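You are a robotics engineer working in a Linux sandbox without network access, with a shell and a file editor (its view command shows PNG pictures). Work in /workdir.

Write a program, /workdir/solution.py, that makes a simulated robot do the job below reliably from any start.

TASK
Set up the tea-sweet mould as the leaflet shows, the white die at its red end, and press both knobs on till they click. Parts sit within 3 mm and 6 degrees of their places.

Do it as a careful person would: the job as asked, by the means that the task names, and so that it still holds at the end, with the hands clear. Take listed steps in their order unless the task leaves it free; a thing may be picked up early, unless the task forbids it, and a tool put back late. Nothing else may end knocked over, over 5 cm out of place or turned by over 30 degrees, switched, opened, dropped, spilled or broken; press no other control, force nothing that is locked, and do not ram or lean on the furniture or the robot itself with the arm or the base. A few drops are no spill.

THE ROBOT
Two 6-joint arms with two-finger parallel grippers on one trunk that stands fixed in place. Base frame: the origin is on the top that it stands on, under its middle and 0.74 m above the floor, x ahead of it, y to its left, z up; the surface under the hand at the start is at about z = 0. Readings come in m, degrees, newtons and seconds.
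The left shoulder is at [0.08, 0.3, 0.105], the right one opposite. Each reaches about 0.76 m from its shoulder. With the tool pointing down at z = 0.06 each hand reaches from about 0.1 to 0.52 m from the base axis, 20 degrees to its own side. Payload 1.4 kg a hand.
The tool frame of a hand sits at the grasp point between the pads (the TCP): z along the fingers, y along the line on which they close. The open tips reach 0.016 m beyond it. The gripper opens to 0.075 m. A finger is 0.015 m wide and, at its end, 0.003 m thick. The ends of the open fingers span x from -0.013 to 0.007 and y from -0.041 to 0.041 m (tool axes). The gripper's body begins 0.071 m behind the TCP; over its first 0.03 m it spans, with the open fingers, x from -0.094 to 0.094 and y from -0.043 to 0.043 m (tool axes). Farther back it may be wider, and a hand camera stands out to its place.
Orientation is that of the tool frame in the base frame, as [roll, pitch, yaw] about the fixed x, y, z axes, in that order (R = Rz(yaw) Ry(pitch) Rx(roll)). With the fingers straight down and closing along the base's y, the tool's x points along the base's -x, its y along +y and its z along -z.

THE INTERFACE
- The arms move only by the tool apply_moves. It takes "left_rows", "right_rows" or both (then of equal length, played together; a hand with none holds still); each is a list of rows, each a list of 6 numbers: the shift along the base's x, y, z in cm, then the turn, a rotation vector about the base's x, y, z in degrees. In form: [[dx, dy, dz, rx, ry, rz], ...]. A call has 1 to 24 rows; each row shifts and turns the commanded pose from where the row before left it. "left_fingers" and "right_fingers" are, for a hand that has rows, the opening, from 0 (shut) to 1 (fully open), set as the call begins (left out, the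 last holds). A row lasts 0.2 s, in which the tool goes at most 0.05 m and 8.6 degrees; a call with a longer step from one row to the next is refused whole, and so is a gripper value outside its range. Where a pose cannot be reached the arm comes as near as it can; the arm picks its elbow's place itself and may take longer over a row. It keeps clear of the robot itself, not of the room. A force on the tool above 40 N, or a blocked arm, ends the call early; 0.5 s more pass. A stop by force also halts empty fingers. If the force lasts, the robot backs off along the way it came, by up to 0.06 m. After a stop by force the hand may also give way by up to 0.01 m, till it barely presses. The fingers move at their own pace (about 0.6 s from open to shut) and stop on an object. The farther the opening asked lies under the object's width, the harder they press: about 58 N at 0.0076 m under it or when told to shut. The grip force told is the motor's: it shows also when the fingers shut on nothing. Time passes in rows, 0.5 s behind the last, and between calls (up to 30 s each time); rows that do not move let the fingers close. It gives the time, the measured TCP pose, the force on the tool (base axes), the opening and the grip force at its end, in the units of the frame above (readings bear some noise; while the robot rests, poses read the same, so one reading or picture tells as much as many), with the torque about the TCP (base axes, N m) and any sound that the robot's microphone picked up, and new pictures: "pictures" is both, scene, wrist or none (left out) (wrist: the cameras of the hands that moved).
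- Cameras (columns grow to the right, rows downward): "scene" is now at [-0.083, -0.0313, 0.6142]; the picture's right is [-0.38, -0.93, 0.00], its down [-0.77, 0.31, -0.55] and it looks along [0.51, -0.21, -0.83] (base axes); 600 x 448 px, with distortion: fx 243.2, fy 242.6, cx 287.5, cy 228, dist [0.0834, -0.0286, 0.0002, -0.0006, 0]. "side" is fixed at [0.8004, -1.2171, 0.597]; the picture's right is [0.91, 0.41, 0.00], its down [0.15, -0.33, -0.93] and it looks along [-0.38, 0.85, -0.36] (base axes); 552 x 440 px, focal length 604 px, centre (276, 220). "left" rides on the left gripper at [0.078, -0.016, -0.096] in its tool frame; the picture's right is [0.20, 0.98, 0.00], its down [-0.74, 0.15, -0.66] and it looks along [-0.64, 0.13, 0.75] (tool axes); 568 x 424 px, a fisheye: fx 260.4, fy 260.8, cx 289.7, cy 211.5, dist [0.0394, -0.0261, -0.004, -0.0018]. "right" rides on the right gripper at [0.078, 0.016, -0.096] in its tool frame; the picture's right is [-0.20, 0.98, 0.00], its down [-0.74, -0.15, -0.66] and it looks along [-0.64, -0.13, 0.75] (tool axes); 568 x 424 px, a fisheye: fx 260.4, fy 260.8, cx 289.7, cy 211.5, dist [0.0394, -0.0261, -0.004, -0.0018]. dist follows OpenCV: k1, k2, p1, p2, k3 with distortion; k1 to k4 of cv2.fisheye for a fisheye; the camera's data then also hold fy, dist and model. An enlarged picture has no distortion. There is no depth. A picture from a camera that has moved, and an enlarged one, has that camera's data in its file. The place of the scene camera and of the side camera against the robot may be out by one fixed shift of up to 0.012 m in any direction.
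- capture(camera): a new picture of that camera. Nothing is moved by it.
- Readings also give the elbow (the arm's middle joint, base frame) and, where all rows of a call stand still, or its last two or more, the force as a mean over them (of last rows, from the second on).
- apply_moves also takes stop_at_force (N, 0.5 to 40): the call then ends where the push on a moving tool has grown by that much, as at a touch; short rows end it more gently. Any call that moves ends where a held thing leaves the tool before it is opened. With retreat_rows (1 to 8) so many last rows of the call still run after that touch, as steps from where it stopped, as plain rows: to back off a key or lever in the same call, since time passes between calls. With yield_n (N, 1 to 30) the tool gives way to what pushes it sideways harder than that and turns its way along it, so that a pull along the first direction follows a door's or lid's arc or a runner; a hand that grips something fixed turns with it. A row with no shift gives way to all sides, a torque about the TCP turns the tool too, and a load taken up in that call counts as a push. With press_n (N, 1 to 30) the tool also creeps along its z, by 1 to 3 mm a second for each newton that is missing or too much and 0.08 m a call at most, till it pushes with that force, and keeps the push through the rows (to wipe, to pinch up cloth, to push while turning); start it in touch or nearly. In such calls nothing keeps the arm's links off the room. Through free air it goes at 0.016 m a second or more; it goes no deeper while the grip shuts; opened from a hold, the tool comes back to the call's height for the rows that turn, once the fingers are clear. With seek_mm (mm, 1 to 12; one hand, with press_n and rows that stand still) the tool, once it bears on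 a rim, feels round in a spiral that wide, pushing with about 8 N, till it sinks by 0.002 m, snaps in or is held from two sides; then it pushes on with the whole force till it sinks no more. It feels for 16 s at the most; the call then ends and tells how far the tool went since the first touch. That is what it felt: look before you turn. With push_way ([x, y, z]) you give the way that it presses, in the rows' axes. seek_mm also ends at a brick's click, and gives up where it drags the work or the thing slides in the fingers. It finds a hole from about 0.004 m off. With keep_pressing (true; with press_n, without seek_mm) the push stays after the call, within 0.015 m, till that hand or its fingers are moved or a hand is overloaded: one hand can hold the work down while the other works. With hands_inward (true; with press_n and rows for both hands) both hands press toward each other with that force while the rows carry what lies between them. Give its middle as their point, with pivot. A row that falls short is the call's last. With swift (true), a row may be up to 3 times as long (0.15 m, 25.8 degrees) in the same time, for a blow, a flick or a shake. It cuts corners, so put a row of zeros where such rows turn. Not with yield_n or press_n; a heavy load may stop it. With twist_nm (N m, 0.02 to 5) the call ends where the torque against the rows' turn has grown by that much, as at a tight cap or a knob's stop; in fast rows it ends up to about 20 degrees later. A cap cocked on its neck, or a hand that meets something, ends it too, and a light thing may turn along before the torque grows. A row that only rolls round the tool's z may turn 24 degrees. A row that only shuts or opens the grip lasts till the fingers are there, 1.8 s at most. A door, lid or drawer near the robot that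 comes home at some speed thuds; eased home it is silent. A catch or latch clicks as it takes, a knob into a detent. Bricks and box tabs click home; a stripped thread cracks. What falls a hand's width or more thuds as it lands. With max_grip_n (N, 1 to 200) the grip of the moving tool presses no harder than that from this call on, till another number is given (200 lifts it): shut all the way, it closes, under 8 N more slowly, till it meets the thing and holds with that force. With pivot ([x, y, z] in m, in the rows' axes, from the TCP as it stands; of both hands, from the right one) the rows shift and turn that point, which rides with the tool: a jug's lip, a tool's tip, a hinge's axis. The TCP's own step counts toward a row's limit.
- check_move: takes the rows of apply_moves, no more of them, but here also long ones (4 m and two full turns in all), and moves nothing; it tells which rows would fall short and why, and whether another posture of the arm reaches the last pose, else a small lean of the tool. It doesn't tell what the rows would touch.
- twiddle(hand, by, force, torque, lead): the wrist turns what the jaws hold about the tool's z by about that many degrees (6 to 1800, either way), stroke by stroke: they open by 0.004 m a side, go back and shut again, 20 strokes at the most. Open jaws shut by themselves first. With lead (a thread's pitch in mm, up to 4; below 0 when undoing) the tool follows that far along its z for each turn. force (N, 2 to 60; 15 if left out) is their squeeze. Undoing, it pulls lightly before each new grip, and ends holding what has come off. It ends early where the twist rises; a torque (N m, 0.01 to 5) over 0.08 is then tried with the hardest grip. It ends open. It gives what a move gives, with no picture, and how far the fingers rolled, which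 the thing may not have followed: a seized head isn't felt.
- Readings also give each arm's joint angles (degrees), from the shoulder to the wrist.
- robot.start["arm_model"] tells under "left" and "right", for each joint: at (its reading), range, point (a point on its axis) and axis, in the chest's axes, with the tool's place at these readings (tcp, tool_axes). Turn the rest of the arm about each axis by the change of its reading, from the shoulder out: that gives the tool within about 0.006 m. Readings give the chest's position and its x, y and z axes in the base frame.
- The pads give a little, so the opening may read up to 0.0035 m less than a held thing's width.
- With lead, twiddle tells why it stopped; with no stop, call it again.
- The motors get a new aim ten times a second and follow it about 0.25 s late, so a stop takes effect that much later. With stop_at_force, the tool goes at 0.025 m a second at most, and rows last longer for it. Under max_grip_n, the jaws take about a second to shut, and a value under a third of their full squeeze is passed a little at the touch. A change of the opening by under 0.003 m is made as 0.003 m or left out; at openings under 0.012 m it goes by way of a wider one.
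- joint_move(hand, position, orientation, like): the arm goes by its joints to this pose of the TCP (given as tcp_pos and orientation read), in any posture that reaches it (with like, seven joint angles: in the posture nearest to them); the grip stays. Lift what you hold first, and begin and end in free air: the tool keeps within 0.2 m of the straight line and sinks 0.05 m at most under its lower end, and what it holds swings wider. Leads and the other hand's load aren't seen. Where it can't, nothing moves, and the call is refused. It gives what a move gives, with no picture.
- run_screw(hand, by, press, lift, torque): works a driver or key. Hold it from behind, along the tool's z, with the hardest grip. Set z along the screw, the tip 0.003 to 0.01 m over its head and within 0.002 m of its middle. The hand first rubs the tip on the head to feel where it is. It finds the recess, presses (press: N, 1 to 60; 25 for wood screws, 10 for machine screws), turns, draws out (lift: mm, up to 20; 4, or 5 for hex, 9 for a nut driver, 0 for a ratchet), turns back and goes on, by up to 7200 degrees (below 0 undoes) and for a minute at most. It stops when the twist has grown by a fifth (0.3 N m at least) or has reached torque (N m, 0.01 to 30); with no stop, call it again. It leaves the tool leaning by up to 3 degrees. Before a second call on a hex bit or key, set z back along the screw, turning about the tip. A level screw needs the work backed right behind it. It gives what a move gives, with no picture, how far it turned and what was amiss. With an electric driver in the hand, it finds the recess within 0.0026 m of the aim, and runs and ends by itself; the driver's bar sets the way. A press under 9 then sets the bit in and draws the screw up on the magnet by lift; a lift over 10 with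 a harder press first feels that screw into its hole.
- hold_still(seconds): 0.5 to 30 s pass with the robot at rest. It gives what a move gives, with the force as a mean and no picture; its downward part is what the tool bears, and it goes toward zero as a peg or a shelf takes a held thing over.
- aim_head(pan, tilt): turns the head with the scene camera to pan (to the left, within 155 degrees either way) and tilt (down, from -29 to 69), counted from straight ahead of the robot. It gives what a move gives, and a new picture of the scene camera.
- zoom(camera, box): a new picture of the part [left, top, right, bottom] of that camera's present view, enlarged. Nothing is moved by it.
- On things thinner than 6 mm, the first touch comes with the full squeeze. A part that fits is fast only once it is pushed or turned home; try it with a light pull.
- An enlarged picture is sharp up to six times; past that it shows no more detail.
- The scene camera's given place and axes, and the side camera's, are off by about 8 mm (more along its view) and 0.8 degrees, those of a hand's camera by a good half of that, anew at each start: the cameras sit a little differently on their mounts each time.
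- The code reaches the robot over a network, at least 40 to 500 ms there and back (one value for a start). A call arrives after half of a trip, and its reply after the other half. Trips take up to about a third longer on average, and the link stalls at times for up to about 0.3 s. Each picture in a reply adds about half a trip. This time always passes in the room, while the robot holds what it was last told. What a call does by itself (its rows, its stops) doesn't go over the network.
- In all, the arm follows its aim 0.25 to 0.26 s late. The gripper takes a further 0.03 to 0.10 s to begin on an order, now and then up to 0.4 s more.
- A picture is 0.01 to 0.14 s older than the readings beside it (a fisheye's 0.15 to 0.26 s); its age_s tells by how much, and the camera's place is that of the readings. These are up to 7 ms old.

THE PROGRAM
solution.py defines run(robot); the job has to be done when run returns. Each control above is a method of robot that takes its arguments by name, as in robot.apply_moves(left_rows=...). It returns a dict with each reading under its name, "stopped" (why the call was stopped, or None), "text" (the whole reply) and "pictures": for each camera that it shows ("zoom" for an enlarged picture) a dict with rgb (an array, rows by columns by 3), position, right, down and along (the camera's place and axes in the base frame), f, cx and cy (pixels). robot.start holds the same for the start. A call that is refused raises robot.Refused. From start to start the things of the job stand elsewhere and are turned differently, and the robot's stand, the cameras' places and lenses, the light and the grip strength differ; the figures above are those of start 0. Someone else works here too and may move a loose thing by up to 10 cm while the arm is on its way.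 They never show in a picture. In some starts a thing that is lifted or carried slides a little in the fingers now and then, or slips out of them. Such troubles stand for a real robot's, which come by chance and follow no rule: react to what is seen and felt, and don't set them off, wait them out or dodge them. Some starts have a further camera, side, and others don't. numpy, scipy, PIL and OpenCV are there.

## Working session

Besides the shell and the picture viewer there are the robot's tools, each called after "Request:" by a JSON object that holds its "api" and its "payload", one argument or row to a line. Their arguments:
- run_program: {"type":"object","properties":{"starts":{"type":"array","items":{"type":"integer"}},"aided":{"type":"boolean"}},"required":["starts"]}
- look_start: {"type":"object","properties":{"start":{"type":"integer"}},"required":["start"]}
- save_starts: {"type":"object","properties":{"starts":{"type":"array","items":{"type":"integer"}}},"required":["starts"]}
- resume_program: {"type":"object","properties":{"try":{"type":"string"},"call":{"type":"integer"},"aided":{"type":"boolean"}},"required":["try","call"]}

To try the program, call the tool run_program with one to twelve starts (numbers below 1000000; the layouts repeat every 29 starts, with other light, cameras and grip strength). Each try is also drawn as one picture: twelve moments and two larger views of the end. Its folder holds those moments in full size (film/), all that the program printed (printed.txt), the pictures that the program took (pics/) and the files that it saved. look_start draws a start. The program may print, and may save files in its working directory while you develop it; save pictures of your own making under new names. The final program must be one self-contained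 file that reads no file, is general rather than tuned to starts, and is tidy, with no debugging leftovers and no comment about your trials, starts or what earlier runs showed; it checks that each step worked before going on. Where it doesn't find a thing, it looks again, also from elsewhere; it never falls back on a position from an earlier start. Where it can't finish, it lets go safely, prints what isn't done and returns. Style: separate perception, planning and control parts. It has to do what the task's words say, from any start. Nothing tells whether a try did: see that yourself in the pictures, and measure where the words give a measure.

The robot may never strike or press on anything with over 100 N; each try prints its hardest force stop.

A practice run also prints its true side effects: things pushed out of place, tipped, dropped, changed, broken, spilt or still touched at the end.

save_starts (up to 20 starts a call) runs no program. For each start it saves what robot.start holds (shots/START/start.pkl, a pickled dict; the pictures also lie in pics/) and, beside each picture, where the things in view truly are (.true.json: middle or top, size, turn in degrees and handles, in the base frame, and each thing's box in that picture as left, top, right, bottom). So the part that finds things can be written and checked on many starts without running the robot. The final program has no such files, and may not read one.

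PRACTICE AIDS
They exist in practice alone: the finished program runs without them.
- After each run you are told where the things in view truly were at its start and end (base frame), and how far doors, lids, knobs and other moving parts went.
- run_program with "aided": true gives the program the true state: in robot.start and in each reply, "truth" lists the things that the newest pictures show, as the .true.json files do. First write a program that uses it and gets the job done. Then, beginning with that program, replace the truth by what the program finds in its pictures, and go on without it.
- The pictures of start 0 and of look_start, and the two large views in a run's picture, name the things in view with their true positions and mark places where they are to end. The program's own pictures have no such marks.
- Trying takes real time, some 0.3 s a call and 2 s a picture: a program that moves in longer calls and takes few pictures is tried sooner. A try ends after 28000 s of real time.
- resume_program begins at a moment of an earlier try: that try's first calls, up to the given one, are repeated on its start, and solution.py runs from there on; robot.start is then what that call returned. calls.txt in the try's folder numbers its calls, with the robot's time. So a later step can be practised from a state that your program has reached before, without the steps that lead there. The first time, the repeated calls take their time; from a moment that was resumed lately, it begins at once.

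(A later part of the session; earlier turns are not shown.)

```bash
cd /workdir; diff -ru src_v12 src -x __pycache__
```

```text
diff -ru -x __pycache__ src_v12/a_geometry.py src/a_geometry.py
--- src_v12/a_geometry.py	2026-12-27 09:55:25.270706996 +0000
+++ src/a_geometry.py	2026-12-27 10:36:42.133852358 +0000
@@ -15,6 +15,7 @@
 import cv2
 import numpy as np
 from scipy.optimize import least_squares
+from scipy.sparse import csgraph, csr_matrix
 from scipy.spatial import ConvexHull, KDTree
 
 # =====================================================================================================
diff -ru -x __pycache__ src_v12/e_eyes.py src/e_eyes.py
--- src_v12/e_eyes.py	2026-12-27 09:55:25.270729735 +0000
+++ src/e_eyes.py	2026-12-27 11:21:18.160004886 +0000
@@ -115,6 +115,7 @@
 
     WEAK, GOOD, SURE = 0.4, 0.6, 0.85       # scores of finds
     CLOSE = 0.25                            # from this near, a part's size tells how far off it is
+    GRID = np.stack(np.meshgrid(np.arange(-0.1, 1.0, 0.005), np.arange(-0.9, 0.9, 0.005), 0.0), -1)[:, :, 0]
 
     def __init__(self, robot, world):
         self.robot, self.world = robot, world
@@ -180,8 +181,7 @@
 
     def find_table(self, view):
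         """Outlines the table, a rectangle around the bare patches that come near the robot, and notes where it is bare."""
-        grid = np.stack(np.meshgrid(np.arange(-0.1, 1.0, 0.005), np.arange(-0.9, 0.9, 0.005), 0.0), -1)[:, :, 0]
-        pixels = view.project(grid)
+        grid, pixels = self.GRID, view.project(self.GRID)
         bare = ((view.lookup(view.share("table"), pixels) > 0.4) & view.shows(pixels)).astype(np.uint8)
         patches = cv2.morphologyEx(bare, cv2.MORPH_OPEN, np.ones((7, 7)))
         labels = cv2.connectedComponents(patches)[1]
@@ -195,8 +195,21 @@
     def on_table(self, points):
         return (points[:, :2] @ self.table[:, :2].T + self.table[:, 2]).max(1) < -8 * MM
 
+    def clutter_around(self, part):
+        """The places on and around the table that are not seen to be bare, other than those that this part hides."""
+        view = self.picture("scene")
+        self.find_obstacles_again(view)
+        view.hide([apply(self.world.leaflet, LEAFLET.solid.vertices)])
+        pixels, places = view.project(self.GRID), self.GRID.reshape(-1, 3)
+        taken = (view.lookup(view.share("table"), pixels) < 0.4) | ~view.shows(pixels)
+        view.hide([apply(part.T, part.kind.solid.vertices * 1.15)])
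+        taken = cv2.morphologyEx((taken & view.shows(pixels)).astype(np.uint8), cv2.MORPH_OPEN, np.ones((2, 2)))
+        return places[(taken.ravel() > 0) | ~self.on_table(places)]
+
     def find_leaflet(self, view):
-        return fit_leaflet(view, [T for _, T in search(LEAFLET, view, self.on_table, 0.0)[:5]])
+        """The leaflet's pose: near its last one, or else anywhere on the table."""
+        near = None if self.world.leaflet is None else fit_leaflet(view, [self.world.leaflet])
+        return fit_leaflet(view, [T for _, T in search(LEAFLET, view, self.on_table, 0.0)[:5]]) if near is None else near
 
     def hiding_places(self, kind):
         """Places to search for a part: where it was glimpsed, and all over the table, the most cluttered first."""
@@ -251,8 +264,7 @@
             self.world.move_mould(fit.T)
 
     def find_obstacles_again(self, wide):
-        leaflet = fit_leaflet(wide, [self.world.leaflet])
-        leaflet = self.find_leaflet(wide) if leaflet is None else leaflet
+        leaflet = self.find_leaflet(wide)
         if leaflet is not None:
             self.world.leaflet = leaflet
         starts = [flat_pose(x * MM, y * MM) for x in (-14, 0, 14) for y in (-14, 0, 14)]
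diff -ru -x __pycache__ src_v12/f_planner.py src/f_planner.py
--- src_v12/f_planner.py	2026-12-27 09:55:25.270821225 +0000
+++ src/f_planner.py	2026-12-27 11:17:35.405095327 +0000
@@ -3,6 +3,8 @@
 # =====================================================================================================
 
 TRAVEL_HEIGHT = 0.105       # of the lowest point of the hand and its load
+DRAWN_IN = np.radians(((5, 100, 68, 90), (-15, 110, 80, 90)))      # an arm's middle joints, to swing past things
+STROKE_RANGE = 0.765        # how far from an arm's foot a stick can be under its fingertip
 ARM_FOOT = Cylinder((45, 0), (45, 130))
 ARM_PLATE = Box((60, 200, 90))
 JAWS = np.vstack([Hand(45 * MM).on_side(Hand.FINGER_SKIN[::2], side) for side in (-1, 1)] + [skin(Hand.PALM, 16 * MM)])
@@ -143,7 +145,7 @@
     arm: object
     touch: np.ndarray           # the tool's pose at the part
     tip: np.ndarray             # the point that touches, in the tool's frame
-    shift: np.ndarray
+    way: np.ndarray             # the shifts that it goes through
 
 
 def cheapest(plans):
@@ -340,21 +342,52 @@
             raise Mishap("the hands have no room to pass the stick on")
         return best
 
-    def strokes(self, stick, bare):
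-        """The ways in which a nearly level hand can draw a stick that is out of reach nearer, to a `bare` place."""
+    @staticmethod
+    def slides(stick, foot, clutter):
+        """Ways over bare table that bring a stick ever nearer to an arm's foot, each with its length. Narrows count longer."""
+        steps = np.arange(-32, 33) * 12 * MM
+        shifts = np.array(list(itertools.product(steps, steps, [0.0])))
+        spine, start = apply(stick.T, line((-60, 0, 0), (60, 0, 0), 8)[0]) * (1, 1, 0), len(shifts) // 2
+        room = KDTree(clutter).query(shifts[:, None] + spine)[0].min(1) - STICK.width / 2
+        ranges = np.linalg.norm(spine.mean(0) + shifts - foot, axis=1)
+        tolls = 1 + 30 * np.exp(-room / (5 * MM)) + 100 * (ranges > max(ranges[start] + 8 * MM, STROKE_RANGE))
+        a, b = KDTree(shifts).query_pairs(18 * MM, output_type="ndarray").T
+        links = np.linalg.norm(shifts[a] - shifts[b], axis=1) * (tolls[a] + tolls[b]) / 2
+        lengths, previous = csgraph.dijkstra(csr_matrix((links, (a, b)), (len(shifts),) * 2), False, start, True)
+        lengths += 0.4 * np.exp(-room / (15 * MM))
+        for gain in np.arange(0.02, 0.26, 0.025):
+            way = [np.argmin(lengths + 9 * (ranges > ranges[start] - gain))]
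+            while way[-1] != start:
+                way.append(previous[way[-1]])
+            if lengths[way[0]] < 1.6 and len(way) > 1:
+                yield lengths[way[0]], shifts[way[::-1]]
+
+    def touches(self, arm, stick, way):
+        """The strokes in which a nearly level hand draws a stick along this way."""
         tips = np.vstack([Hand(MAX_OPENING).on_side(Hand.TIP[2:4], side) for side in (-1, 1)])
-        for arm, end, pitch, roll in itertools.product(self.arms, (-1, 1), (66, 70, 73, 76), (-85, 85)):
-            foot, point = arm.model.foot, apply(stick.T, X * end * 0.038) + UP * stick.kind.depth(stick.T)
-            out = unit((point - foot) * (1, 1, 0))
-            shifts = (bare - point) * (1, 1, 0)
-            misses = abs(np.linalg.norm(bare - foot, axis=1) - 0.63) + 0.5 * np.linalg.norm(shifts, axis=1)
-            shift = shifts[np.argmin(misses)]
+        for end, pitch, roll, aim in itertools.product((-1, 1), (66, 70, 73, 76), (-85, 85), way[[0, len(way) // 4]]):
+            point = apply(stick.T, X * end * 0.038) + UP * stick.kind.depth(stick.T)
+            out = unit((point + aim - arm.model.foot) * (1, 1, 0))
             R = hand_attitude(np.arctan2(out[1], out[0]), pitch * DEG) @ rot(UP * roll * DEG)
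             tip = tips[np.argsort(tips @ R[2])[:2]].mean(0)
             touch = pose(R, point + out * 6 * MM - R @ tip)
-            if shift @ out < -0.03 and misses.min() < 0.12:
-                costs = [self.best_pose(arm, [shifted(touch, shift * share)], MAX_OPENING, stick)[0] for share in (0, 0.5, 1)]
-                yield Stroke(max(costs) + pitch / 20, arm, touch, tip, shift)
+            costs = [self.best_pose(arm, [shifted(touch, shift)], MAX_OPENING, stick)[0] for shift in (*way[::4], way[-1])]
+            yield Stroke(max(costs) + pitch / 20, arm, touch, tip, way)
+
+    def drawing(self, stick, step, clutter, spots):
+        """The best stroke to bring a stick that no hand can take to a place where one can."""
+        start, plans = stick.T, []
+        arm = min(self.arms, key=lambda arm: gap(start, pose(p=arm.model.foot)))
+        for length, way in self.slides(stick, arm.model.foot, clutter):
+            stroke = cheapest(self.touches(arm, stick, way))
+            dbg("slide", [], [], length, way[-1] * 1000, stroke and stroke.cost) #DBG
+            stick.T = shifted(start, way[-1])
+            onward = stroke and self.transfer(stick, step, spots)
+            dbg("   onward", [], [], onward and (round(onward.cost, 1), onward.spot is not None)) #DBG
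+            stick.T = start
+            if onward:
+                plans.append(replace(stroke, cost=stroke.cost + 12 * length + onward.cost))
+        return cheapest(plans)
 
     def lay_by(self, arm, spots):
         """A bare place where the arm can set down what it holds."""
@@ -375,7 +408,8 @@
 
     def route(self, arm, goal):
         """Joint angles that lead up, over and down to the joint angles `goal`, or as near as the arm is steady."""
-        model, skin, obstacles = arm.model, Hand(arm.opening).skin(), self.obstacles()
+        model, skin = arm.model, Hand(arm.opening).skin()
+        obstacles = [(solid, T, room + 18 * MM * (solid is LEAFLET.solid)) for solid, T, room in self.obstacles()]
         if arm.load:
             skin = np.vstack([skin, apply(inv(arm.load.hold), arm.load.part.kind.skin)])
 
@@ -385,19 +419,19 @@
             lifts = np.linspace(0, lift, max(int(lift / 0.015) + 2, 1))[1:]
             return [q] + [model.nearest_joints(shifted(T, UP * z), bend) for z in lifts]
 
-        def drawn_in(q):
-            return np.r_[q[0], 5 * DEG, 100 * DEG, 68 * DEG, np.pi / 2, q[5]]
-
         goal, best = model.nearest_joints(model.tool(goal), STEADY_BEND), (-np.inf, None)
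-        for height, draw_in in itertools.product((TRAVEL_HEIGHT, TRAVEL_HEIGHT + 0.04), ((), (0,), (1,), (0, 1))):
+        detours = [(None, ())] + list(itertools.product(DRAWN_IN, ((0,), (1,), (0, 1))))
+        for height, (middle, ends) in itertools.product((TRAVEL_HEIGHT, TRAVEL_HEIGHT + 0.04), detours):
             up, down = rise(arm.q, height), rise(goal, height)[::-1]
-            over = between([up[-1], *(drawn_in((up[-1], down[0])[end]) for end in draw_in), down[0]], 6 * DEG)
+            stops = [np.r_[q[0], middle, q[5]] for end, q in enumerate((up[-1], down[0])) if end in ends]
+            over = between([up[-1], *stops, down[0]], 4 * DEG)
             rooms = [min(self.clearance(apply(model.tool(q), skin), obstacles), elbow_room(model, q) + 10 * MM) for q in over]
             spare = min(rooms) - min(rooms[0], rooms[-1], 15 * MM)
             if spare > best[0]:
                 best = (spare, up + over + down)
             if spare > -MM:
                 break
+        dbg("tight route", [], [], best[0] * 1000) if best[0] < -5 * MM else 0 #DBG
         return best[1]
 
     def viewpoints(self, arm):
diff -ru -x __pycache__ src_v12/g_arm.py src/g_arm.py
--- src_v12/g_arm.py	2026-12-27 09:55:25.270764695 +0000
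+++ src/g_arm.py	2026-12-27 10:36:42.137225855 +0000
@@ -142,12 +142,9 @@
         dbg("press", [], [], force, self.reply[self.hand + "_contact_force"], self.reply.get("heard"), untwist(inv(self.model.tool(q)) @ self.tool) * S6); shares = shares[13:] #DBG
         self.play([self.pushing(q, point, force * share) for share in shares])
 
-    def stroke(self, T, point, shift, force):
-        """Goes by this shift from the tool pose T, while it pushes this point of the tool down."""
-        ramp, way = np.linspace(0, force, 7), np.linspace(0, 1, int(np.linalg.norm(shift) / (5 * MM)) + 2)
-        stages = [(0, push) for push in ramp] + [(share, force) for share in way] + [(1, push) for push in ramp[::-1]]
-        for part in (stages[:8], stages[8:18], stages[18:-7]): #DBG
-            self.play([self.pushing(self.model.nearest_joints(shifted(T, shift * share)), point, push) for share, push in part]) #DBG
-            self.robot.capture(camera=self.hand); dbg("stroke", [], [], apply(self.tool, point) * 1000, apply(T, point) * 1000, self.reply[self.hand + "_contact_force"], [t["centre"] for t in self.reply.get("truth", []) if "stick" in t["name"]]) #DBG
-        stages = stages[-7:] #DBG
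-        self.play([self.pushing(self.model.nearest_joints(shifted(T, shift * share)), point, push) for share, push in stages])
+    def stroke(self, T, point, way, force):
+        """Goes through these shifts from the tool pose T, while it pushes this point of the tool down."""
+        ramp = np.linspace(0, force, 7)
+        stages = [(way[0], push) for push in ramp] + [(shift, force) for shift in between(way, 5 * MM)]
+        stages += [(way[-1], push) for push in ramp[::-1]]
+        self.play([self.pushing(self.model.nearest_joints(shifted(T, shift)), point, push) for shift, push in stages])
diff -ru -x __pycache__ src_v12/h_job.py src/h_job.py
--- src_v12/h_job.py	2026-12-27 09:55:25.270792085 +0000
+++ src/h_job.py	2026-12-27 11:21:18.161441365 +0000
@@ -93,37 +93,39 @@
         if not self.eyes.look_at(arm, part):
             raise Mishap(f"the {part.kind.name} is not where it was")
 
-    def draw_near(self, stick, stroke):
-        """Draws a stick that no hand can grip nearer under a fingertip, and looks where it is then."""
+    def draw_near(self, stick, step):
+        """Draws a stick that no hand can take nearer under a fingertip."""
+        self.park()
+        stroke = self.planner.drawing(stick, step, self.eyes.clutter_around(stick), self.eyes.spots)
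+        if stroke is None:
+            return
         arm, seen = stroke.arm, stick.T
-        dbg("draw", [], [], stroke.cost, np.degrees(arm.model.joints(stroke.touch)), stroke.shift * 1000, stick.T[:3, 3] * 1000) #DBG
+        dbg("draw", [], [], stroke.cost, np.degrees(arm.model.joints(stroke.touch)), stroke.way[-1] * 1000, stick.T[:3, 3] * 1000) #DBG
         with self.planner.trying(stroke.touch):
             self.travel(arm, arm.model.nearest_joints(shifted(stroke.touch, UP * 0.04)))
             arm.grip(MAX_OPENING)
             self.look_at(arm, stick)
-            if alike(seen, stick.T, 20 * MM, 12 * DEG):
-                touch = shifted(stroke.touch, (stick.T - seen)[:3, 3] * (1, 1, 0))
-                arm.settle(shifted(touch, UP * 8 * MM), 3 * MM)
-                stick.T = shifted(stick.T, stroke.shift)
-                arm.stroke(touch, stroke.tip, stroke.shift, self.STROKE)
-                arm.plumb(arm.tool, 0.05, 4 * MM, 2, (0.7, 0.7))
-                self.look_at(arm, stick)
+            shift = (stick.T - seen)[:3, 3] * (1, 1, 0)
+            if np.linalg.norm(shift) > 20 * MM or abs(stick.T[:3, 0] @ seen[:3, 0]) < np.cos(12 * DEG):
+                raise Mishap("the stick is not where it was")
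+            touch, stick.T = shifted(stroke.touch, shift), shifted(seen, shift + stroke.way[-1])
+            arm.settle(shifted(touch, UP * 8 * MM), 3 * MM)
+            arm.stroke(touch, stroke.tip, stroke.way, self.STROKE)
+            arm.plumb(arm.tool, 0.05, 4 * MM, 2, (0.7, 0.7))
 
     def plan_from_above(self, part, step):
         """Takes a closer look at a part that seems impossible to take, and plans again."""
         for arm, q in self.planner.lookouts([part.T[:3, 3] * (1, 1, 0)]):
             self.travel(arm, q)
             self.look_at(arm, part)
-        for _ in range(4):
+        plan = self.planner.transfer(part, step, self.eyes.spots)
+        if plan is None and part.kind is STICK:
+            self.draw_near(part, step)
             plan = self.planner.transfer(part, step, self.eyes.spots)
-            if plan:
-                return plan
-            stroke = cheapest(self.planner.strokes(part, self.eyes.bare)) if part.kind is STICK else None
-            if stroke is None:
-                break
-            self.draw_near(part, stroke)
-        self.eyes.doubt(part, part.T)
-        raise Mishap(f"no hand can take the {part.kind.name}")
+        if plan is None:
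+            self.eyes.doubt(part, part.T)
+            raise Mishap(f"no hand can take the {part.kind.name}")
+        return plan
 
     def approach(self, part, step):
         """Brings an open hand just over the part. Gives the plan for it, and the hand's height over its grip."""
```

```bash
cd /workdir; cp -r src src_v13; cat dev/dbg.py; cat build.py; sed -n 100,484p src/e_eyes.py
```

```text
"""Development hooks: log, overlays, record and replay."""
import sys,os,pickle,time,json,glob,numpy as np,cv2
np.set_printoptions(linewidth=220,suppress=True,precision=2,legacy='1.25')
S6=np.array([1e3]*3+[180/np.pi]*3)
STATE={'n':0,'t':0,'k':0,'out':'dbg','pe':None,'save':True}
class Rec:
    def __init__(s,robot):
        s._r=robot; s.Refused=robot.Refused; s.start=robot.start; dbg_start(s); s.f=open('log.pkl','wb'); s._put('start',{},s.start)
    def _put(s,n,k,r):
        r=dict(r); r['pictures']={c:{a:b for a,b in P.items() if a!='rgb'} for c,P in r.get('pictures',{}).items()}
        pickle.dump((n,k,r),s.f); s.f.flush()
    def __getattr__(s,n):
        f=getattr(s._r,n)
        def g(**k):
            STATE['n']+=1
            try: r=f(**k)
            except s.Refused as e:
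                s._put(n,k,{'refused':str(e)}); print('REFUSED',n,e); raise
            STATE['t']=r.get('t',STATE['t']); s._put(n,k,r); return r
        return g
def read_log(run):
    f=open(f'/workdir/runs/{run}/log.pkl','rb'); L=[]; files=[p for p in sorted(glob.glob(f'/workdir/runs/{run}/pics/*.png'),key=lambda p:int(os.path.basename(p).split('_')[0])) if '/000_' not in p]
    while True:
        try: L.append(pickle.load(f))
        except EOFError: return L
        for c,P in L[-1][2]['pictures'].items(): P['file']=(files.pop(0) if files else None) if len(L)>1 else f'/workdir/runs/{run}/pics/000_{c}.png'
def with_rgb(run,i,r):
    r=dict(r); r['pictures']={c:dict(P,rgb=cv2.imread(P['file'])[...,::-1].copy()) for c,P in r.get('pictures',{}).items()}; return r
class End(BaseException): pass
class Replay:
    class Refused(Exception): pass
    def __init__(s,run): s.run=run; s.L=read_log(run); s.i=0; s.start=with_rgb(run,0,s.L[0][2]); STATE['n']=0; STATE['k']=0
    def __getattr__(s,n):
        def g(**k):
            j=s.i+1
            while j<len(s.L) and s.L[j][0]=='apply_moves' and n!='apply_moves': j+=1
            if j>=len(s.L): raise End()
            if n=='apply_moves' and s.L[j][0]!=n: return s.last
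            if s.L[j][0]!=n: print('diverged',n,s.L[j][0]); raise End()
            s.i=STATE['n']=j; r=s.L[j][2]
            if 'refused' in r: raise s.Refused(r['refused'])
            if 't' in r: s.last=r
            return with_rgb(s.run,j,r)
        return g
def dbg_wrap(robot): return robot if isinstance(robot,Replay) else Rec(robot)
def dbg(tag,views,items,*args,unhide=False):
    print(f"[{STATE['n']} {STATE['t']:.0f}s] {tag}:",*[round(a,2) if isinstance(a,float) else a for a in args],flush=True,file=out())
    if not views or not STATE['save']: return
    pe=sys._getframe(1).f_globals['project_edges']; ims=[]
    for v in views:
        im=np.clip(v.image-4,0,255); im=np.where((v.hidden>0)[...,None],im*.85+[18,0,18],im).astype(np.uint8); h=v.hidden
        if unhide: v.hidden=v.blind
        for shape,T in items:
            for q in pe(v,T,shape)[1]: cv2.circle(im,tuple((q*8).round().astype(int).tolist()),5,(0,255,255),-1,cv2.LINE_AA,3)
        v.hidden=h; ims.append(im)
    H=max(i.shape[0] for i in ims); ims=[np.pad(i,((0,H-i.shape[0]),(0,600-i.shape[1]),(0,0))) for i in ims]
    im=np.hstack(ims) if len(ims)<6 else np.vstack([np.hstack(ims[:3]),np.hstack(ims[3:6])])
    os.makedirs(STATE['out'],exist_ok=True); cv2.imwrite(f"{STATE['out']}/{STATE['n']:03d}_{tag.replace(' ','_')}.jpg",im[...,::-1],[1,92])

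def out():
    if STATE['out']!='dbg': return sys.stdout
    if 'f' not in STATE: STATE['f']=open('dbg.txt','w')
    return STATE['f']
SKIP=("left_","right_","chest","head","t:","right joints","left joints")
def dbg_reply(arm,reply):
    extra=[l for l in reply['text'].splitlines() if not l.startswith(SKIP)]
    if extra or reply['stopped']: dbg('reply',[],[],reply['stopped'],extra,[k for k in reply if not k.startswith(SKIP+('text','pictures','stopped')) and k!='t'])
def dbg_trace(e):
    import traceback
    dbg('MISHAP',[],[],repr(e))
    if type(e).__name__!='Mishap': traceback.print_exc(file=out()); print('BUG',repr(e))
def dbg_checkpoint(job,left):
    w,e=job.world,job.eyes
    st=dict(left=len(left),mould=w.mould,leaflet=w.leaflet,parts=[(p.T,p.seat) for p in w.parts],eyes={k:v for k,v in e.__dict__.items() if k not in('robot','world','decoys','glimpses')},active=job.active and job.active.hand,
      arms=[dict(model={k:v for k,v in a.model.__dict__.items() if k!='kinematics'},kin=a.model.kinematics.__dict__,rest={k:v for k,v in a.__dict__.items() if k in('command','adrift','bias')}) for a in job.arms])
    dbg('checkpoint',[],[],len(left))
    if STATE['out']=='dbg': os.makedirs('state',exist_ok=True); pickle.dump(st,open(f"state/{STATE['n']}.pkl",'wb'))
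def dbg_resume(job,left):
    if job.robot.start['t']<1: return False
    run,n=open('/workdir/dev/resume.txt').read().split(); st=pickle.load(open(f'/workdir/runs/{run}/state/{n}.pkl','rb')); w=job.world
    STATE['n']=int(n); del left[:len(left)-st['left']]; w.mould,w.leaflet=st['mould'],st['leaflet']; job.eyes.__dict__.update(st['eyes'])
    for p,(T,seat) in zip(w.parts,st['parts']): p.T,p.seat=T,seat
    for a,d in zip(job.arms,st['arms']):
        a.model.__dict__.update(d['model']); a.model.kinematics.__dict__.update(d['kin']); a.__dict__.update(d['rest'])
        if a.hand==st['active']: job.active=a
    return True
def dbg_start(robot):
    """A resumed program's start lacks the arm model: fill it in from the earlier try."""
    if robot.start.get('t',1)<1: return
    run,n=open('/workdir/dev/resume.txt').read().split(); L=read_log(run); first=L[0][2]
    base=int(open(f'/workdir/runs/{run}/base.txt').read()) if os.path.exists(f'/workdir/runs/{run}/base.txt') else 0
    last=[r for _,_,r in L[:int(n)-base+1] if 'right_tcp_pos' in r][-1]
    robot.start={**first,**last,'pictures':first['pictures'],'arm_model':first['arm_model']}; open('base.txt','w').write(n)
def dbg_final(robot):
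    if 'truth' not in robot.start: return
    T={(t['name'],*t['centre']):t for t in robot.capture(camera='scene')['truth']}.values()
    b=[t for t in T if 'mould base' in t['name']][0]; a=np.radians(b['yaw']); R=np.array([[np.cos(a),np.sin(a),0],[-np.sin(a),np.cos(a),0],[0,0,1]])
    seats={'stick':[(-135,33),(135,33)],'six-hole':[(0,54)],'knob':[(-160,77.5),(160,77.5)],**{c:[(x,36)] for c,x in zip("white yellow green pink blue black".split(),range(-105,106,42))}}; out_=[]
    for k,S in seats.items():
        for t in T:
            if k in t['name'] and ('die' in t['name'] or k in('stick','six-hole') or 'wooden knob' in t['name']):
                p=R@(np.array(t['centre'])-(*b['centre'][:2],0))*1000; out_.append(f"{k} {min(np.linalg.norm(p-(x,0,z)) for x,z in S):.1f}"+(f" tilt {t['tilt']}" if t['tilt']>3 else ''))
    print('TRUTH',', '.join(out_))
DROPPED=set()
def dbg_drop(job,plan,part):
    f='/workdir/dev/drop.txt'; names=open(f).read().split() if os.path.exists(f) else []
    if part.kind.name.split()[0] not in names or id(part) in DROPPED: return
    DROPPED.add(id(part)); g=sys._getframe(1).f_globals; arm=plan.arm; T=g['shifted'](arm.tool,g['UP']*.075)
    arm.straight(T,.02)
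    if part.kind.round and 'topple' in names:
        H=arm.held; k=len(DROPPED); opts=[g['shifted'](g['pose'](g['rot'](arm.tool[:3,1]*s*.85)@arm.tool[:3,:3],arm.tool[:3,3]),-g['UP']*.01*(k%3)) for s in (-1,1)]
        arm.straight(min(opts,key=lambda P:job.planner.strain(arm.model,P)),.02)
    if part.kind.name=='stick':
        H=arm.held; opts=[g['shifted'](H@g['pose'](g['rot'](g['X']*s*1.15))@arm.load.hold,-g['UP']*.04) for s in (-1,1)]
        arm.straight(min(opts,key=lambda P:job.planner.strain(arm.model,P)),.02)
    arm.grip(.075); arm.grip(.075); arm.adrift=True; raise g['Mishap']('practice drop')
def dbg_enough(left):
    f='/workdir/dev/stop.txt'; t=open(f).read().strip() if os.path.exists(f) else ''
    return bool(t) and len(left)<=int(t)
def dbg_peek(job,arm,tag,name='stick'):
    """With dev/peek.txt: pictures and truth of a part at this moment."""
    if not os.path.exists('/workdir/dev/peek.txt'): return
    g=sys._getframe(1).f_globals; r=job.robot.capture(camera=arm.hand); v=job.eyes.picture('scene')
    p=g['apply'](arm.tool,[(x,y,z) for x in(-.06,.06) for y in(-.06,.06) for z in(-.06,.06)]); z=job.eyes.enlarged('scene',v,p)
    t=[t for t in r.get('truth',[]) if name in t['name']]; t=sorted(t,key=lambda t:np.linalg.norm(np.array(t['centre'])-arm.tool[:3,3]))[:1]
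    globals()['project_edges']=g['project_edges']
    dbg('peek '+tag,[job.eyes.hand_view(arm),z],[],[(np.array(a['centre'])*1000,a.get('tilt'),a.get('yaw')) for a in t],'tool',arm.tool[:3,3]*1000,arm.tool[:3,2],arm.tool[:3,1],arm.opening*1000,arm.reply[arm.hand+'_contact_force'])
    if tag=='end' and open('/workdir/dev/peek.txt').read().strip()=='once': os._exit(0)
FORGOT=set()
def _names(): f='/workdir/dev/drop.txt'; return open(f).read().split() if os.path.exists(f) else []
def dbg_forget(part):
    key='forget-'+part.kind.name.split()[0]
    if key in _names() and key not in FORGOT and part.seat is None: FORGOT.add(key); raise sys._getframe(1).f_globals['Mishap']('practice '+key)
def dbg_offcentre(job,arm,goal,mould):
    if 'offcentre' in _names() and job.world.seated(arm.load.part.kind):
        job.centre(arm,sys._getframe(1).f_globals['shifted'](goal,mould[:3,1]*.0042),mould[:3,1])
import sys,glob
final=len(sys.argv)>1 and sys.argv[1]=='final'
src='\n\n'.join(open(f).read().strip('\n')+'\n' for f in sorted(glob.glob('/workdir/src/*.py')))
src=''.join(l.replace(' #FINAL','') for l in src.splitlines(True) if ('#DBG' if final else '#FINAL') not in l)
if not final: src="import sys; sys.path.insert(0,'/workdir/dev')\nfrom dbg import *\n"+src
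open('/workdir/solution.py','w').write(src); compile(src,'solution.py','exec'); print(len(src.splitlines()),'lines')
def fit_leaflet(view, starts):
    """The leaflet's pose, if one of these starts leads to it."""
    spread, reaches = spreads((40, 40, 15), (1, 1, 8)), (30, 30, 25, 20, 14, 10, 7, 5)
    fits = [fit_pose(LEAFLET, [view], T, spread, reaches=reaches) for T in starts]
    dbg("leaflet", [], [], [round(fit.quality, 2) for fit in fits]) #DBG
    best = max(fits, key=lambda fit: fit.quality, default=None)
    if best is None or best.quality < 0.52:
        return None
    T = levelled(best.T)
    starts = [T @ flat_pose(0, y * MM, 0, yaw * DEG) for y in (-8, 0, 8) for yaw in (-2, 0, 2)]
    return levelled(best_fit(LEAFLET, [view], starts, spreads((20, 20, 0.3), (0.05, 0.05, 5)), T, reaches=(7, 5, 4, 4)).T)


class Eyes:
    """Takes the pictures and keeps the world up to date."""

    WEAK, GOOD, SURE = 0.4, 0.6, 0.85       # scores of finds
    CLOSE = 0.25                            # from this near, a part's size tells how far off it is
    GRID = np.stack(np.meshgrid(np.arange(-0.1, 1.0, 0.005), np.arange(-0.9, 0.9, 0.005), 0.0), -1)[:, :, 0]

    def __init__(self, robot, world):
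        self.robot, self.world = robot, world
        self.tints = {}
        self.scene_error = np.eye(4)
        self.table = None       # its outline
        self.bare = None        # places on it with nothing around them
        self.spots = None       # those that are well in sight, to set things down
        self.decoys = []        # kinds and poses that did not stand up to a closer look
        self.glimpses = {}      # for each kind, the poses of its last finds that were too weak to count
        self.ready = False      # whether the head's camera is registered

    # ----- pictures -----

    def picture(self, camera, T=None, bodies=()):
        picture = self.robot.capture(camera=camera)["pictures"][camera]
        view = View(picture, camera_pose(picture) @ self.scene_error if T is None else T)
        view.hide(bodies)
        self.tints[camera] = view.balance(self.tints.get(camera))
        return view

    def enlarged(self, camera, view, points):
        pixels = view.project(points)
        middle, half = (pixels.max(0) + pixels.min(0)) / 2, np.maximum(np.ptp(pixels, axis=0) / 2, 45)
        middle = np.clip(middle, 45, view.size - 45)
        box = np.r_[np.maximum(middle - half, 0), np.minimum(middle + half, view.size)]
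        zoom = View(self.robot.zoom(camera=camera, box=[int(side) for side in box])["pictures"]["zoom"], view.T)
        zoom.table = view.table
        return zoom

    @staticmethod
    def hand_bodies(arm, sides=(-1, 1)):
        return [apply(arm.tool, body) for body in Hand(arm.opening).bodies(sides)]

    def hand_view(self, arm):
        return self.picture(arm.hand, arm.model.camera(arm.q), self.hand_bodies(arm))

    def hand_views(self, arm, points):
        """The hand camera's picture, and the part of it around these points enlarged."""
        view = self.hand_view(arm)
        return [view, self.enlarged(arm.hand, view, points)]

    def in_front(self, view, T, but=()):
        """The bodies of the known things that may hide something at T."""
        bodies = [body for part in self.world.parts if part not in but for body in part.bodies()
                  if part.kind is not BOARD and gap(part.T, view.T) < gap(T, view.T)]
        return bodies + [apply(self.world.leaflet, LEAFLET.solid.vertices)]

    def refine(self, kind, views, T):
        """Fits a part that rests near T, and rates the result."""
        if self.world.floor_at(T[:3, 3]):
            finds = [rated(kind, views, T, ON_MOULD)]
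        else:
            likely, *others = groundings(kind, views[0], T)
            finds = [rated(kind, views, likely, ON_TABLE)]
            if finds[0].score < self.SURE and gap(T, views[0].T) < self.CLOSE:
                finds += [rated(kind, views, other, ON_TABLE) for other in others]
        for find in finds:
            find.score -= 0.25 * self.world.cuts_mould(kind, find.T)
        return max(finds, key=lambda find: find.score + 0.1 * (find is finds[0]))

    # ----- the head's camera -----

    def find_table(self, view):
        """Outlines the table, a rectangle around the bare patches that come near the robot, and notes where it is bare."""
        grid, pixels = self.GRID, view.project(self.GRID)
        bare = ((view.lookup(view.share("table"), pixels) > 0.4) & view.shows(pixels)).astype(np.uint8)
        patches = cv2.morphologyEx(bare, cv2.MORPH_OPEN, np.ones((7, 7)))
        labels = cv2.connectedComponents(patches)[1]
        near = cv2.findNonZero(np.isin(labels, labels[(np.linalg.norm(grid, axis=2) < 0.35) & (patches > 0)]).astype(np.uint8))
        top = cv2.fillConvexPoly(np.zeros_like(bare), cv2.boxPoints(cv2.minAreaRect(near)).round().astype(np.int32), 1)
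        self.table = ConvexHull(grid[patches & top > 0][:, :2]).equations
        room = cv2.distanceTransform(cv2.morphologyEx(bare & top, cv2.MORPH_CLOSE, np.ones((2, 2))), cv2.DIST_L2, 3)
        self.bare = grid[room > 8]
        self.spots = self.bare[(self.bare[:, 0] > 0.09) & (abs(self.bare[:, 1] + 0.13) < 0.49)]

    def on_table(self, points):
        return (points[:, :2] @ self.table[:, :2].T + self.table[:, 2]).max(1) < -8 * MM

    def clutter_around(self, part):
< truncated lines 242-288 >
...larged("scene", view, apply(mould, MOULD.solid.vertices * 1.25))
        starts = turned_guesses(MOULD, view, mould, 3) + [mould]
        fit = fit_plank(MOULD, [zoom], mould, SCENE_SPREAD, view.T, starts)
        dbg("register", [zoom], [(MOULD, fit.T)], fit.matched, fit.shown, untwist(inv(view.T) @ mould @ inv(fit.T) @ view.T) * S6) #DBG
        if fit.good(150, 0.7):
            self.scene_error = self.scene_error @ inv(view.T) @ mould @ inv(fit.T) @ view.T
        self.ready = True

    def find_mould_again(self, wide):
        """Follows the mould if it has been moved."""
        old, assembly = self.world.mould, self.world.assembly()
        zoom = self.enlarged("scene", wide, apply(old, MOULD.solid.vertices * 1.5))
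        fit = fit_plank(assembly, [zoom], old, ON_TABLE)
        if not fit.good(150, 0.75):
            hits = [T @ flat_pose(0, 0, 0, np.pi * (T[:3, 0] @ old[:3, 0] < 0))
                    for kind in (MOULD, BOARD) for _, T in search(kind, wide, self.on_table, 0.0)[:2]]
            fit = fit_plank(assembly, [zoom], old, ON_TABLE * (3, 3, 1, 1, 1, 1), starts=[fit.T, *map(levelled, hits)])
        dbg("mould again", [zoom], [(assembly, fit.T)], fit.matched, fit.shown, untwist(inv(old) @ fit.T) * S6) #DBG
        if fit.good(150, 0.6) and np.linalg.norm(untwist(inv(old) @ fit.T) / spreads(5, 1.5)) > 1:
            self.world.move_mould(fit.T)

    def find_obstacles_again(self, wide):
        leaflet = self.find_leaflet(wide)
        if leaflet is not None:
            self.world.leaflet = leaflet
        starts = [flat_pose(x * MM, y * MM) for x in (-14, 0, 14) for y in (-14, 0, 14)]
        mast = best_fit(MAST, [wide], starts, spreads((15, 15, 1), 0.5), np.eye(4), reaches=FAR_REACHES[:4])
        dbg("mast", [], [], mast.matched, mast.shown, mast.quality, mast.T[:3, 3] * 1000) #DBG
        if mast.good(35, 0.6):
            self.world.mast = levelled(mast.T)

    def survey(self):
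        """Looks over the table from the head for the loose parts whose places are unknown."""
        wide = self.picture("scene")
        self.find_table(wide)
        self.find_mould_again(wide)
        self.find_obstacles_again(wide)
        corners = np.array(list(itertools.product((-0.2, 0.2), (-0.2, 0.2), (0.0, 0.04))))
        tiles = [self.enlarged("scene", wide, corners + (x, y, 0)) for x in (0.26, 0.6) for y in (-0.45, -0.12, 0.2)]
        self.find_missing(lambda kind: [wide] if kind is BOARD else tiles)
        dbg("survey", tiles, [(p.kind, p.T) for p in self.world.parts if p.T is not None] + [(LEAFLET, self.world.leaflet)]) #DBG

    def find_missing(self, views_for, bodies=()):
        for kind in (BOARD, STICK, KNOB, *DIES):
            missing = [part for part in self.world.loose(kind) if part.T is None]
            if missing:
                finds = self.finds(kind, views_for(kind), self.on_table, bodies)
                dbg("finds " + kind.name, [], [], [(round(f.score, 2), *(f.T[:3, 3] * 1000).round().tolist(), round(f.T[2, 2])) for f in finds[:3]]) #DBG
                self.glimpses[kind] = [find.T for find in finds[:len(missing) + 1] if self.WEAK < find.score <= self.GOOD]
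                for part, find in zip(missing, finds):
                    if find.score > self.GOOD:
                        part.T = kind.at_rest(find.T)

    def finds(self, kind, views, allowed, bodies=(), but=()):
        """Parts of this kind in these pictures, other than the known ones."""
        known = [body for part in self.world.parts if part not in but and part.kind.colour == kind.colour
                 for body in part.bodies()]
        finds = []
        for view in views:
            view.hide([*bodies, *known, apply(self.world.leaflet, LEAFLET.solid.vertices)])
            for floor in self.world.floors():
                hits = search(kind, view, lambda points: allowed(points) & (self.world.floor_at(points) == floor),
                              floor or TRAY_FLOOR / 2, kind.rests)
                for _, T in hits[:6]:
                    find = self.refine(kind, [view], T)
                    find.score -= lying(find.T) * (0.07 if gap(T, view.T) < self.CLOSE else 0.15)
                    find.score -= 0.12 * sum(decoy is kind and gap(place, find.T) < 0.03 for decoy, place in self.decoys)
                    finds.append(find)
        return distinct([find for find in finds if self.on_table(find.T[None, :3, 3])[0]], kind)

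    def doubt(self, part, T):
        """Forgets a part's place, and trusts finds there less from now on."""
        self.decoys.append((part.kind, T))
        part.T = None

    # ----- the hands' cameras -----

    def sight_mould(self, arm, moulds, fingers):
        """Adds what this hand's camera now shows of the mould and of the fingers to the calibration's lists."""
        view, assembly = self.hand_view(arm), self.world.assembly()
        guess, spread = self.world.mould, spreads((20, 20, 15), 5)
        fit = fit_plank(assembly, [view], guess, spread, view.T)
        if not fit.good(100, 0.85):
            fit = fit_plank(assembly, [view], guess, spread, view.T, turned_guesses(MOULD, view, guess, 11, 6))
        dbg("calibration", [view], [(assembly, fit.T)], fit.matched, fit.shown, untwist(inv(guess) @ fit.T) * S6) #DBG
        if fit.good(100, 0.78):
            moulds.append(Sighting.of(arm.q, view, fit, 1.0, 0.2))
        view.hide([])
        fit = fit_pose(Hand(arm.opening), [view], arm.tool, MOUNT_SPREAD, axes=view.T)
        if fit.good(60, 0.7):
            fingers.append(Sighting.of(arm.q, view, fit, 0.4, 0.3))

    def look_around(self, arm):
        """Looks from the hand for the loose parts whose places are unknown."""
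        view = self.hand_view(arm)
        self.find_missing(lambda kind: [view], self.hand_bodies(arm))
        dbg("around", [view], [(p.kind, p.T) for p in self.world.loose() if p.T is not None]) #DBG

    def look_at(self, arm, part):
        """Measures a loose part, and its neighbours, from the hand. Tells whether it is there."""
        view, hand, kind = self.hand_view(arm), self.hand_bodies(arm), part.kind
        place = part.T[:3, 3]
        if kind.round and self.in_sight(view, hand, part) < 0.45:      # its neighbours hide it, so the last look stands
            return True
        for other in self.world.loose():
            if other is part or other.T is not None and np.linalg.norm(other.T[:3, 3] - place) < 0.16:
                self.track(view, hand, other, other is part)
        if part.T is None:
            dbg("lost " + kind.name, [view], []) #DBG
            return False
        views = [view, self.enlarged(arm.hand, view, apply(part.T, kind.solid.vertices * 1.3))]
        for each in views:
            each.hide(hand + self.in_front(view, part.T, [part]))
        find = self.refine(kind, views, part.T)
        starts = kind.attitudes(part.T) if find.score < self.SURE else []
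        if kind is STICK:       # the upper and the lower edge of its end look alike
            starts += [find.T @ flat_pose(x * MM, 0) for x in (-11, 11)]
        find = max([find] + [self.refine(kind, views, T) for T in starts], key=lambda find: find.score - 0.03 * lying(find.T))
        part.T = kind.at_rest(self.right_way_round(kind, views[1], find.T) if kind.round else find.T)
        if find.score > self.SURE:
            self.decoys = [(decoy, T) for decoy, T in self.decoys if gap(T, find.T) > 0.03]
        elif find.score < self.WEAK:
            self.doubt(part, part.T)
        dbg("look " + kind.name, views, [(kind, find.T)], find.score, find.T[:3, 3] * 1000, (find.T[:3, 3] - place) * 1000, round(find.T[2, 2], 2)) #DBG
        return part.T is not None

    def in_sight(self, view, hand, part):
        """Hides in the view what is in front of the part, and gives the share of the part that is left."""
        view.hide(hand + self.in_front(view, part.T, [part]))
        return view.shows(view.project(apply(part.T, part.kind.skin))).mean()

    @staticmethod
    def right_way_round(kind, view, T):
        """The pose of a die or knob, by the end in view: a die has its flower on top, a knob its hole below."""
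        ends = [T, T @ pose(rot(Y * np.pi))]
        near, far = ends if apply(inv(T), view.eye)[2] > 0 else ends[::-1]
        detail = relief(view, near @ pose(p=UP * kind.solid.half[1]))
        dbg("end " + kind.name, [], [], detail and float(detail * 100), near is T, round(T[2, 2])) #DBG
        if detail is None:
            return T
        return near if (detail < 0.018 if kind is KNOB else detail > 0.009) else far

    def track(self, view, hand, part, needed):
        """Follows a loose part in this view, also if it has been moved."""
        def near(points):
            return np.linalg.norm(points[:, :2] - last[:2, 3], axis=1) < 0.15

        if self.in_sight(view, hand, part) < 0.9 and not needed:
            return
        last, find = part.T, self.refine(part.kind, [view], part.T)
        if find.score < 0.7:
            finds = self.finds(part.kind, [view], near, hand, [part])
            dbg("track " + part.kind.name, [], [], find.score, [(round(f.score, 2), round(gap(f.T, last) * 1000)) for f in finds[:2]]) #DBG
            find = max([find] + finds, key=lambda find: find.score - 0.5 * gap(find.T, last))
        if find.score > self.GOOD - 0.1 * needed:
            part.T = part.kind.at_rest(find.T)
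        elif needed:
            self.doubt(part, last)

    def fit_load(self, arm, views):
        """Measures how the held part sits in the fingers."""
        kind, hold = arm.load.part.kind, arm.load.hold
        camera_side = arm.model.given_mount[1, 3]
        bodies = self.hand_bodies(arm, [np.sign(camera_side)] if abs(camera_side) > kind.width / 2 else [])
        for other, T in self.world.assembly().pieces if kind is not BOARD else ():
            body = apply(self.world.mould @ T, other.solid.vertices)
            if other.round and np.linalg.norm(body.mean(0) - views[0].eye) < gap(arm.held, views[0].T) - 10 * MM:
                bodies.append(body)
        for view in views:
            view.hide(bodies)
        fit = fit_pose(kind, views, arm.held, spreads((3, 0.6, 3), (0.6, 2, 0.6)), axes=arm.tool, reaches=FAR_REACHES[2:])
        if not fit.good(60, 0.8):
            slides = itertools.product((-6 * MM, 0, 6 * MM), (0, 6 * MM, 12 * MM), (-12 * DEG, 0, 12 * DEG))
            starts = [arm.tool @ pose(rot(Y * turn), (x, 0, z)) @ inv(hold) for x, z, turn in slides]
            slid = best_fit(kind, views, starts, spreads((10, 0.6, 10), (1, 15, 1)), arm.held, arm.tool, FAR_REACHES[1:])
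            dbg("slid?", [], [], (fit.matched, fit.shown), (slid.matched, slid.shown), fit.quality, slid.quality, untwist(inv(arm.tool) @ slid.T @ hold) * S6) #DBG
            fit = slid if slid.quality > fit.quality + 0.12 else fit
        return fit

    def fit_mould(self, arm, views, guess, spread, bodies):
        """Measures the mould as this hand's camera sees it; `bodies` hide some of it."""
        assembly, axes = self.world.assembly(), pose(p=arm.tool[:3, 3])
        for view in views:
            view.hide(self.hand_bodies(arm) + bodies)
        fit = fit_pose(assembly, views, guess, spread, axes=axes, reaches=FAR_REACHES[2:])
        if not fit.good(0, 0.75):
            moved = fit_plank(assembly, views, guess, spreads((15, 15, 4), (1, 1, 4)), axes)
            dbg("mould moved?", [], [], (fit.matched, fit.shown), (moved.matched, moved.shown), untwist(inv(guess) @ moved.T) * S6) #DBG
            fit = moved if moved.matched > 80 and moved.quality > fit.quality + 0.08 else fit
        return fit

    def inspect(self, arm, mould, spread):
        """Measures the held part and the mould in the same pictures. Gives the mould's fit."""
        kind = arm.load.part.kind
        around = np.array(list(itertools.product((-0.03, 0.03), (-0.03, 0.03), (-0.035, 0.02))))
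        views = self.hand_views(arm, arm.held[:3, 3] + around)
        load = self.fit_load(arm, views)
        base = self.fit_mould(arm, views, mould, spread, [apply(load.T, kind.solid.vertices)])
        dbg("inspect " + kind.name, views, [(self.world.assembly(), base.T), (kind, load.T)], (load.matched, load.shown), untwist(inv(arm.tool) @ load.T @ arm.load.hold) * S6, (base.matched, base.shown), untwist(inv(mould) @ base.T) * S6, unhide=True) #DBG
        if not load.good(40, 0.4):
            raise Mishap(f"the {kind.name} cannot be made out in the fingers")
        arm.load.hold = inv(load.T) @ arm.tool
        return base

    def check(self, arm, kind, seat, mould):
        """Measures a part that should lie at `seat` in the mould's frame. Gives its pose there, or None."""
        views = self.hand_views(arm, apply(mould @ seat, kind.solid.vertices * 1.6))
        base = self.fit_mould(arm, views, mould, spreads(3, 1), [apply(mould @ seat, kind.solid.vertices)])
        for view in views:
            view.hide(self.hand_bodies(arm))
        screens = [(other, inv(seat) @ T) for other, T in self.world.assembly().pieces if T is not seat]
        shape, T = Group([(kind, np.eye(4))], screens), base.T @ seat
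        covered = kind is STICK and self.world.seated(BOARD)
        if covered:
            fit = fit_pose(shape, views, T, IN_GROOVE, axes=T, reaches=FAR_REACHES[2:])
        else:
            fit = fit_pose(shape, views, T, spreads(1.5, 1), reaches=FAR_REACHES[3:])
        if not fit.good(25, 0.6):
            starts = [T @ flat_pose(x * MM, 0, z * MM) for x in (-5, 0, 5) for z in (0, 5, 10)]
            other = best_fit(shape, views, starts, spreads(6, 6), T, reaches=FAR_REACHES[1:])
            dbg("misplaced?", [], [], (fit.matched, fit.shown), (other.matched, other.shown), untwist(inv(T) @ other.T) * S6) #DBG
            fit = other if other.quality > fit.quality + 0.2 else fit
        dbg("check " + kind.name, views, [(self.world.assembly(), base.T), (shape, fit.T)], (fit.matched, fit.shown), (base.matched, base.shown), untwist(inv(T) @ fit.T) * S6, colour_match(kind, views[1], fit.T), unhide=True) #DBG
        if base.good(100, 0.7):
            self.world.move_mould(base.T)
        if fit.good(25, 0.45) and colour_match(kind, views[1], fit.T)[0] > (0.06 if covered else 0.17):
            return inv(base.T) @ fit.T
        return seat if colour_match(kind, views[1], T)[0] > 0.3 else None

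    def slide_of(self, arm, stick, middle):
        """Measures how far a seated stick lies along its groove from `middle`."""
        found = self.check(arm, STICK, stick.seat, self.world.mould)
        if found is None:
            raise Mishap("a stick cannot be made out in its groove")
        slid = (inv(middle) @ found)[0, 3]
        if self.world.seated(BOARD):        # the stick's one end in view looks a little too long
            slid -= np.sign(apply(inv(stick.T), arm.tool[:3, 3])[0]) * 0.6 * MM
        dbg("slide", [], [], slid * 1000) #DBG
        self.world.settle(stick, middle @ flat_pose(slid, 0))
        return slid
```

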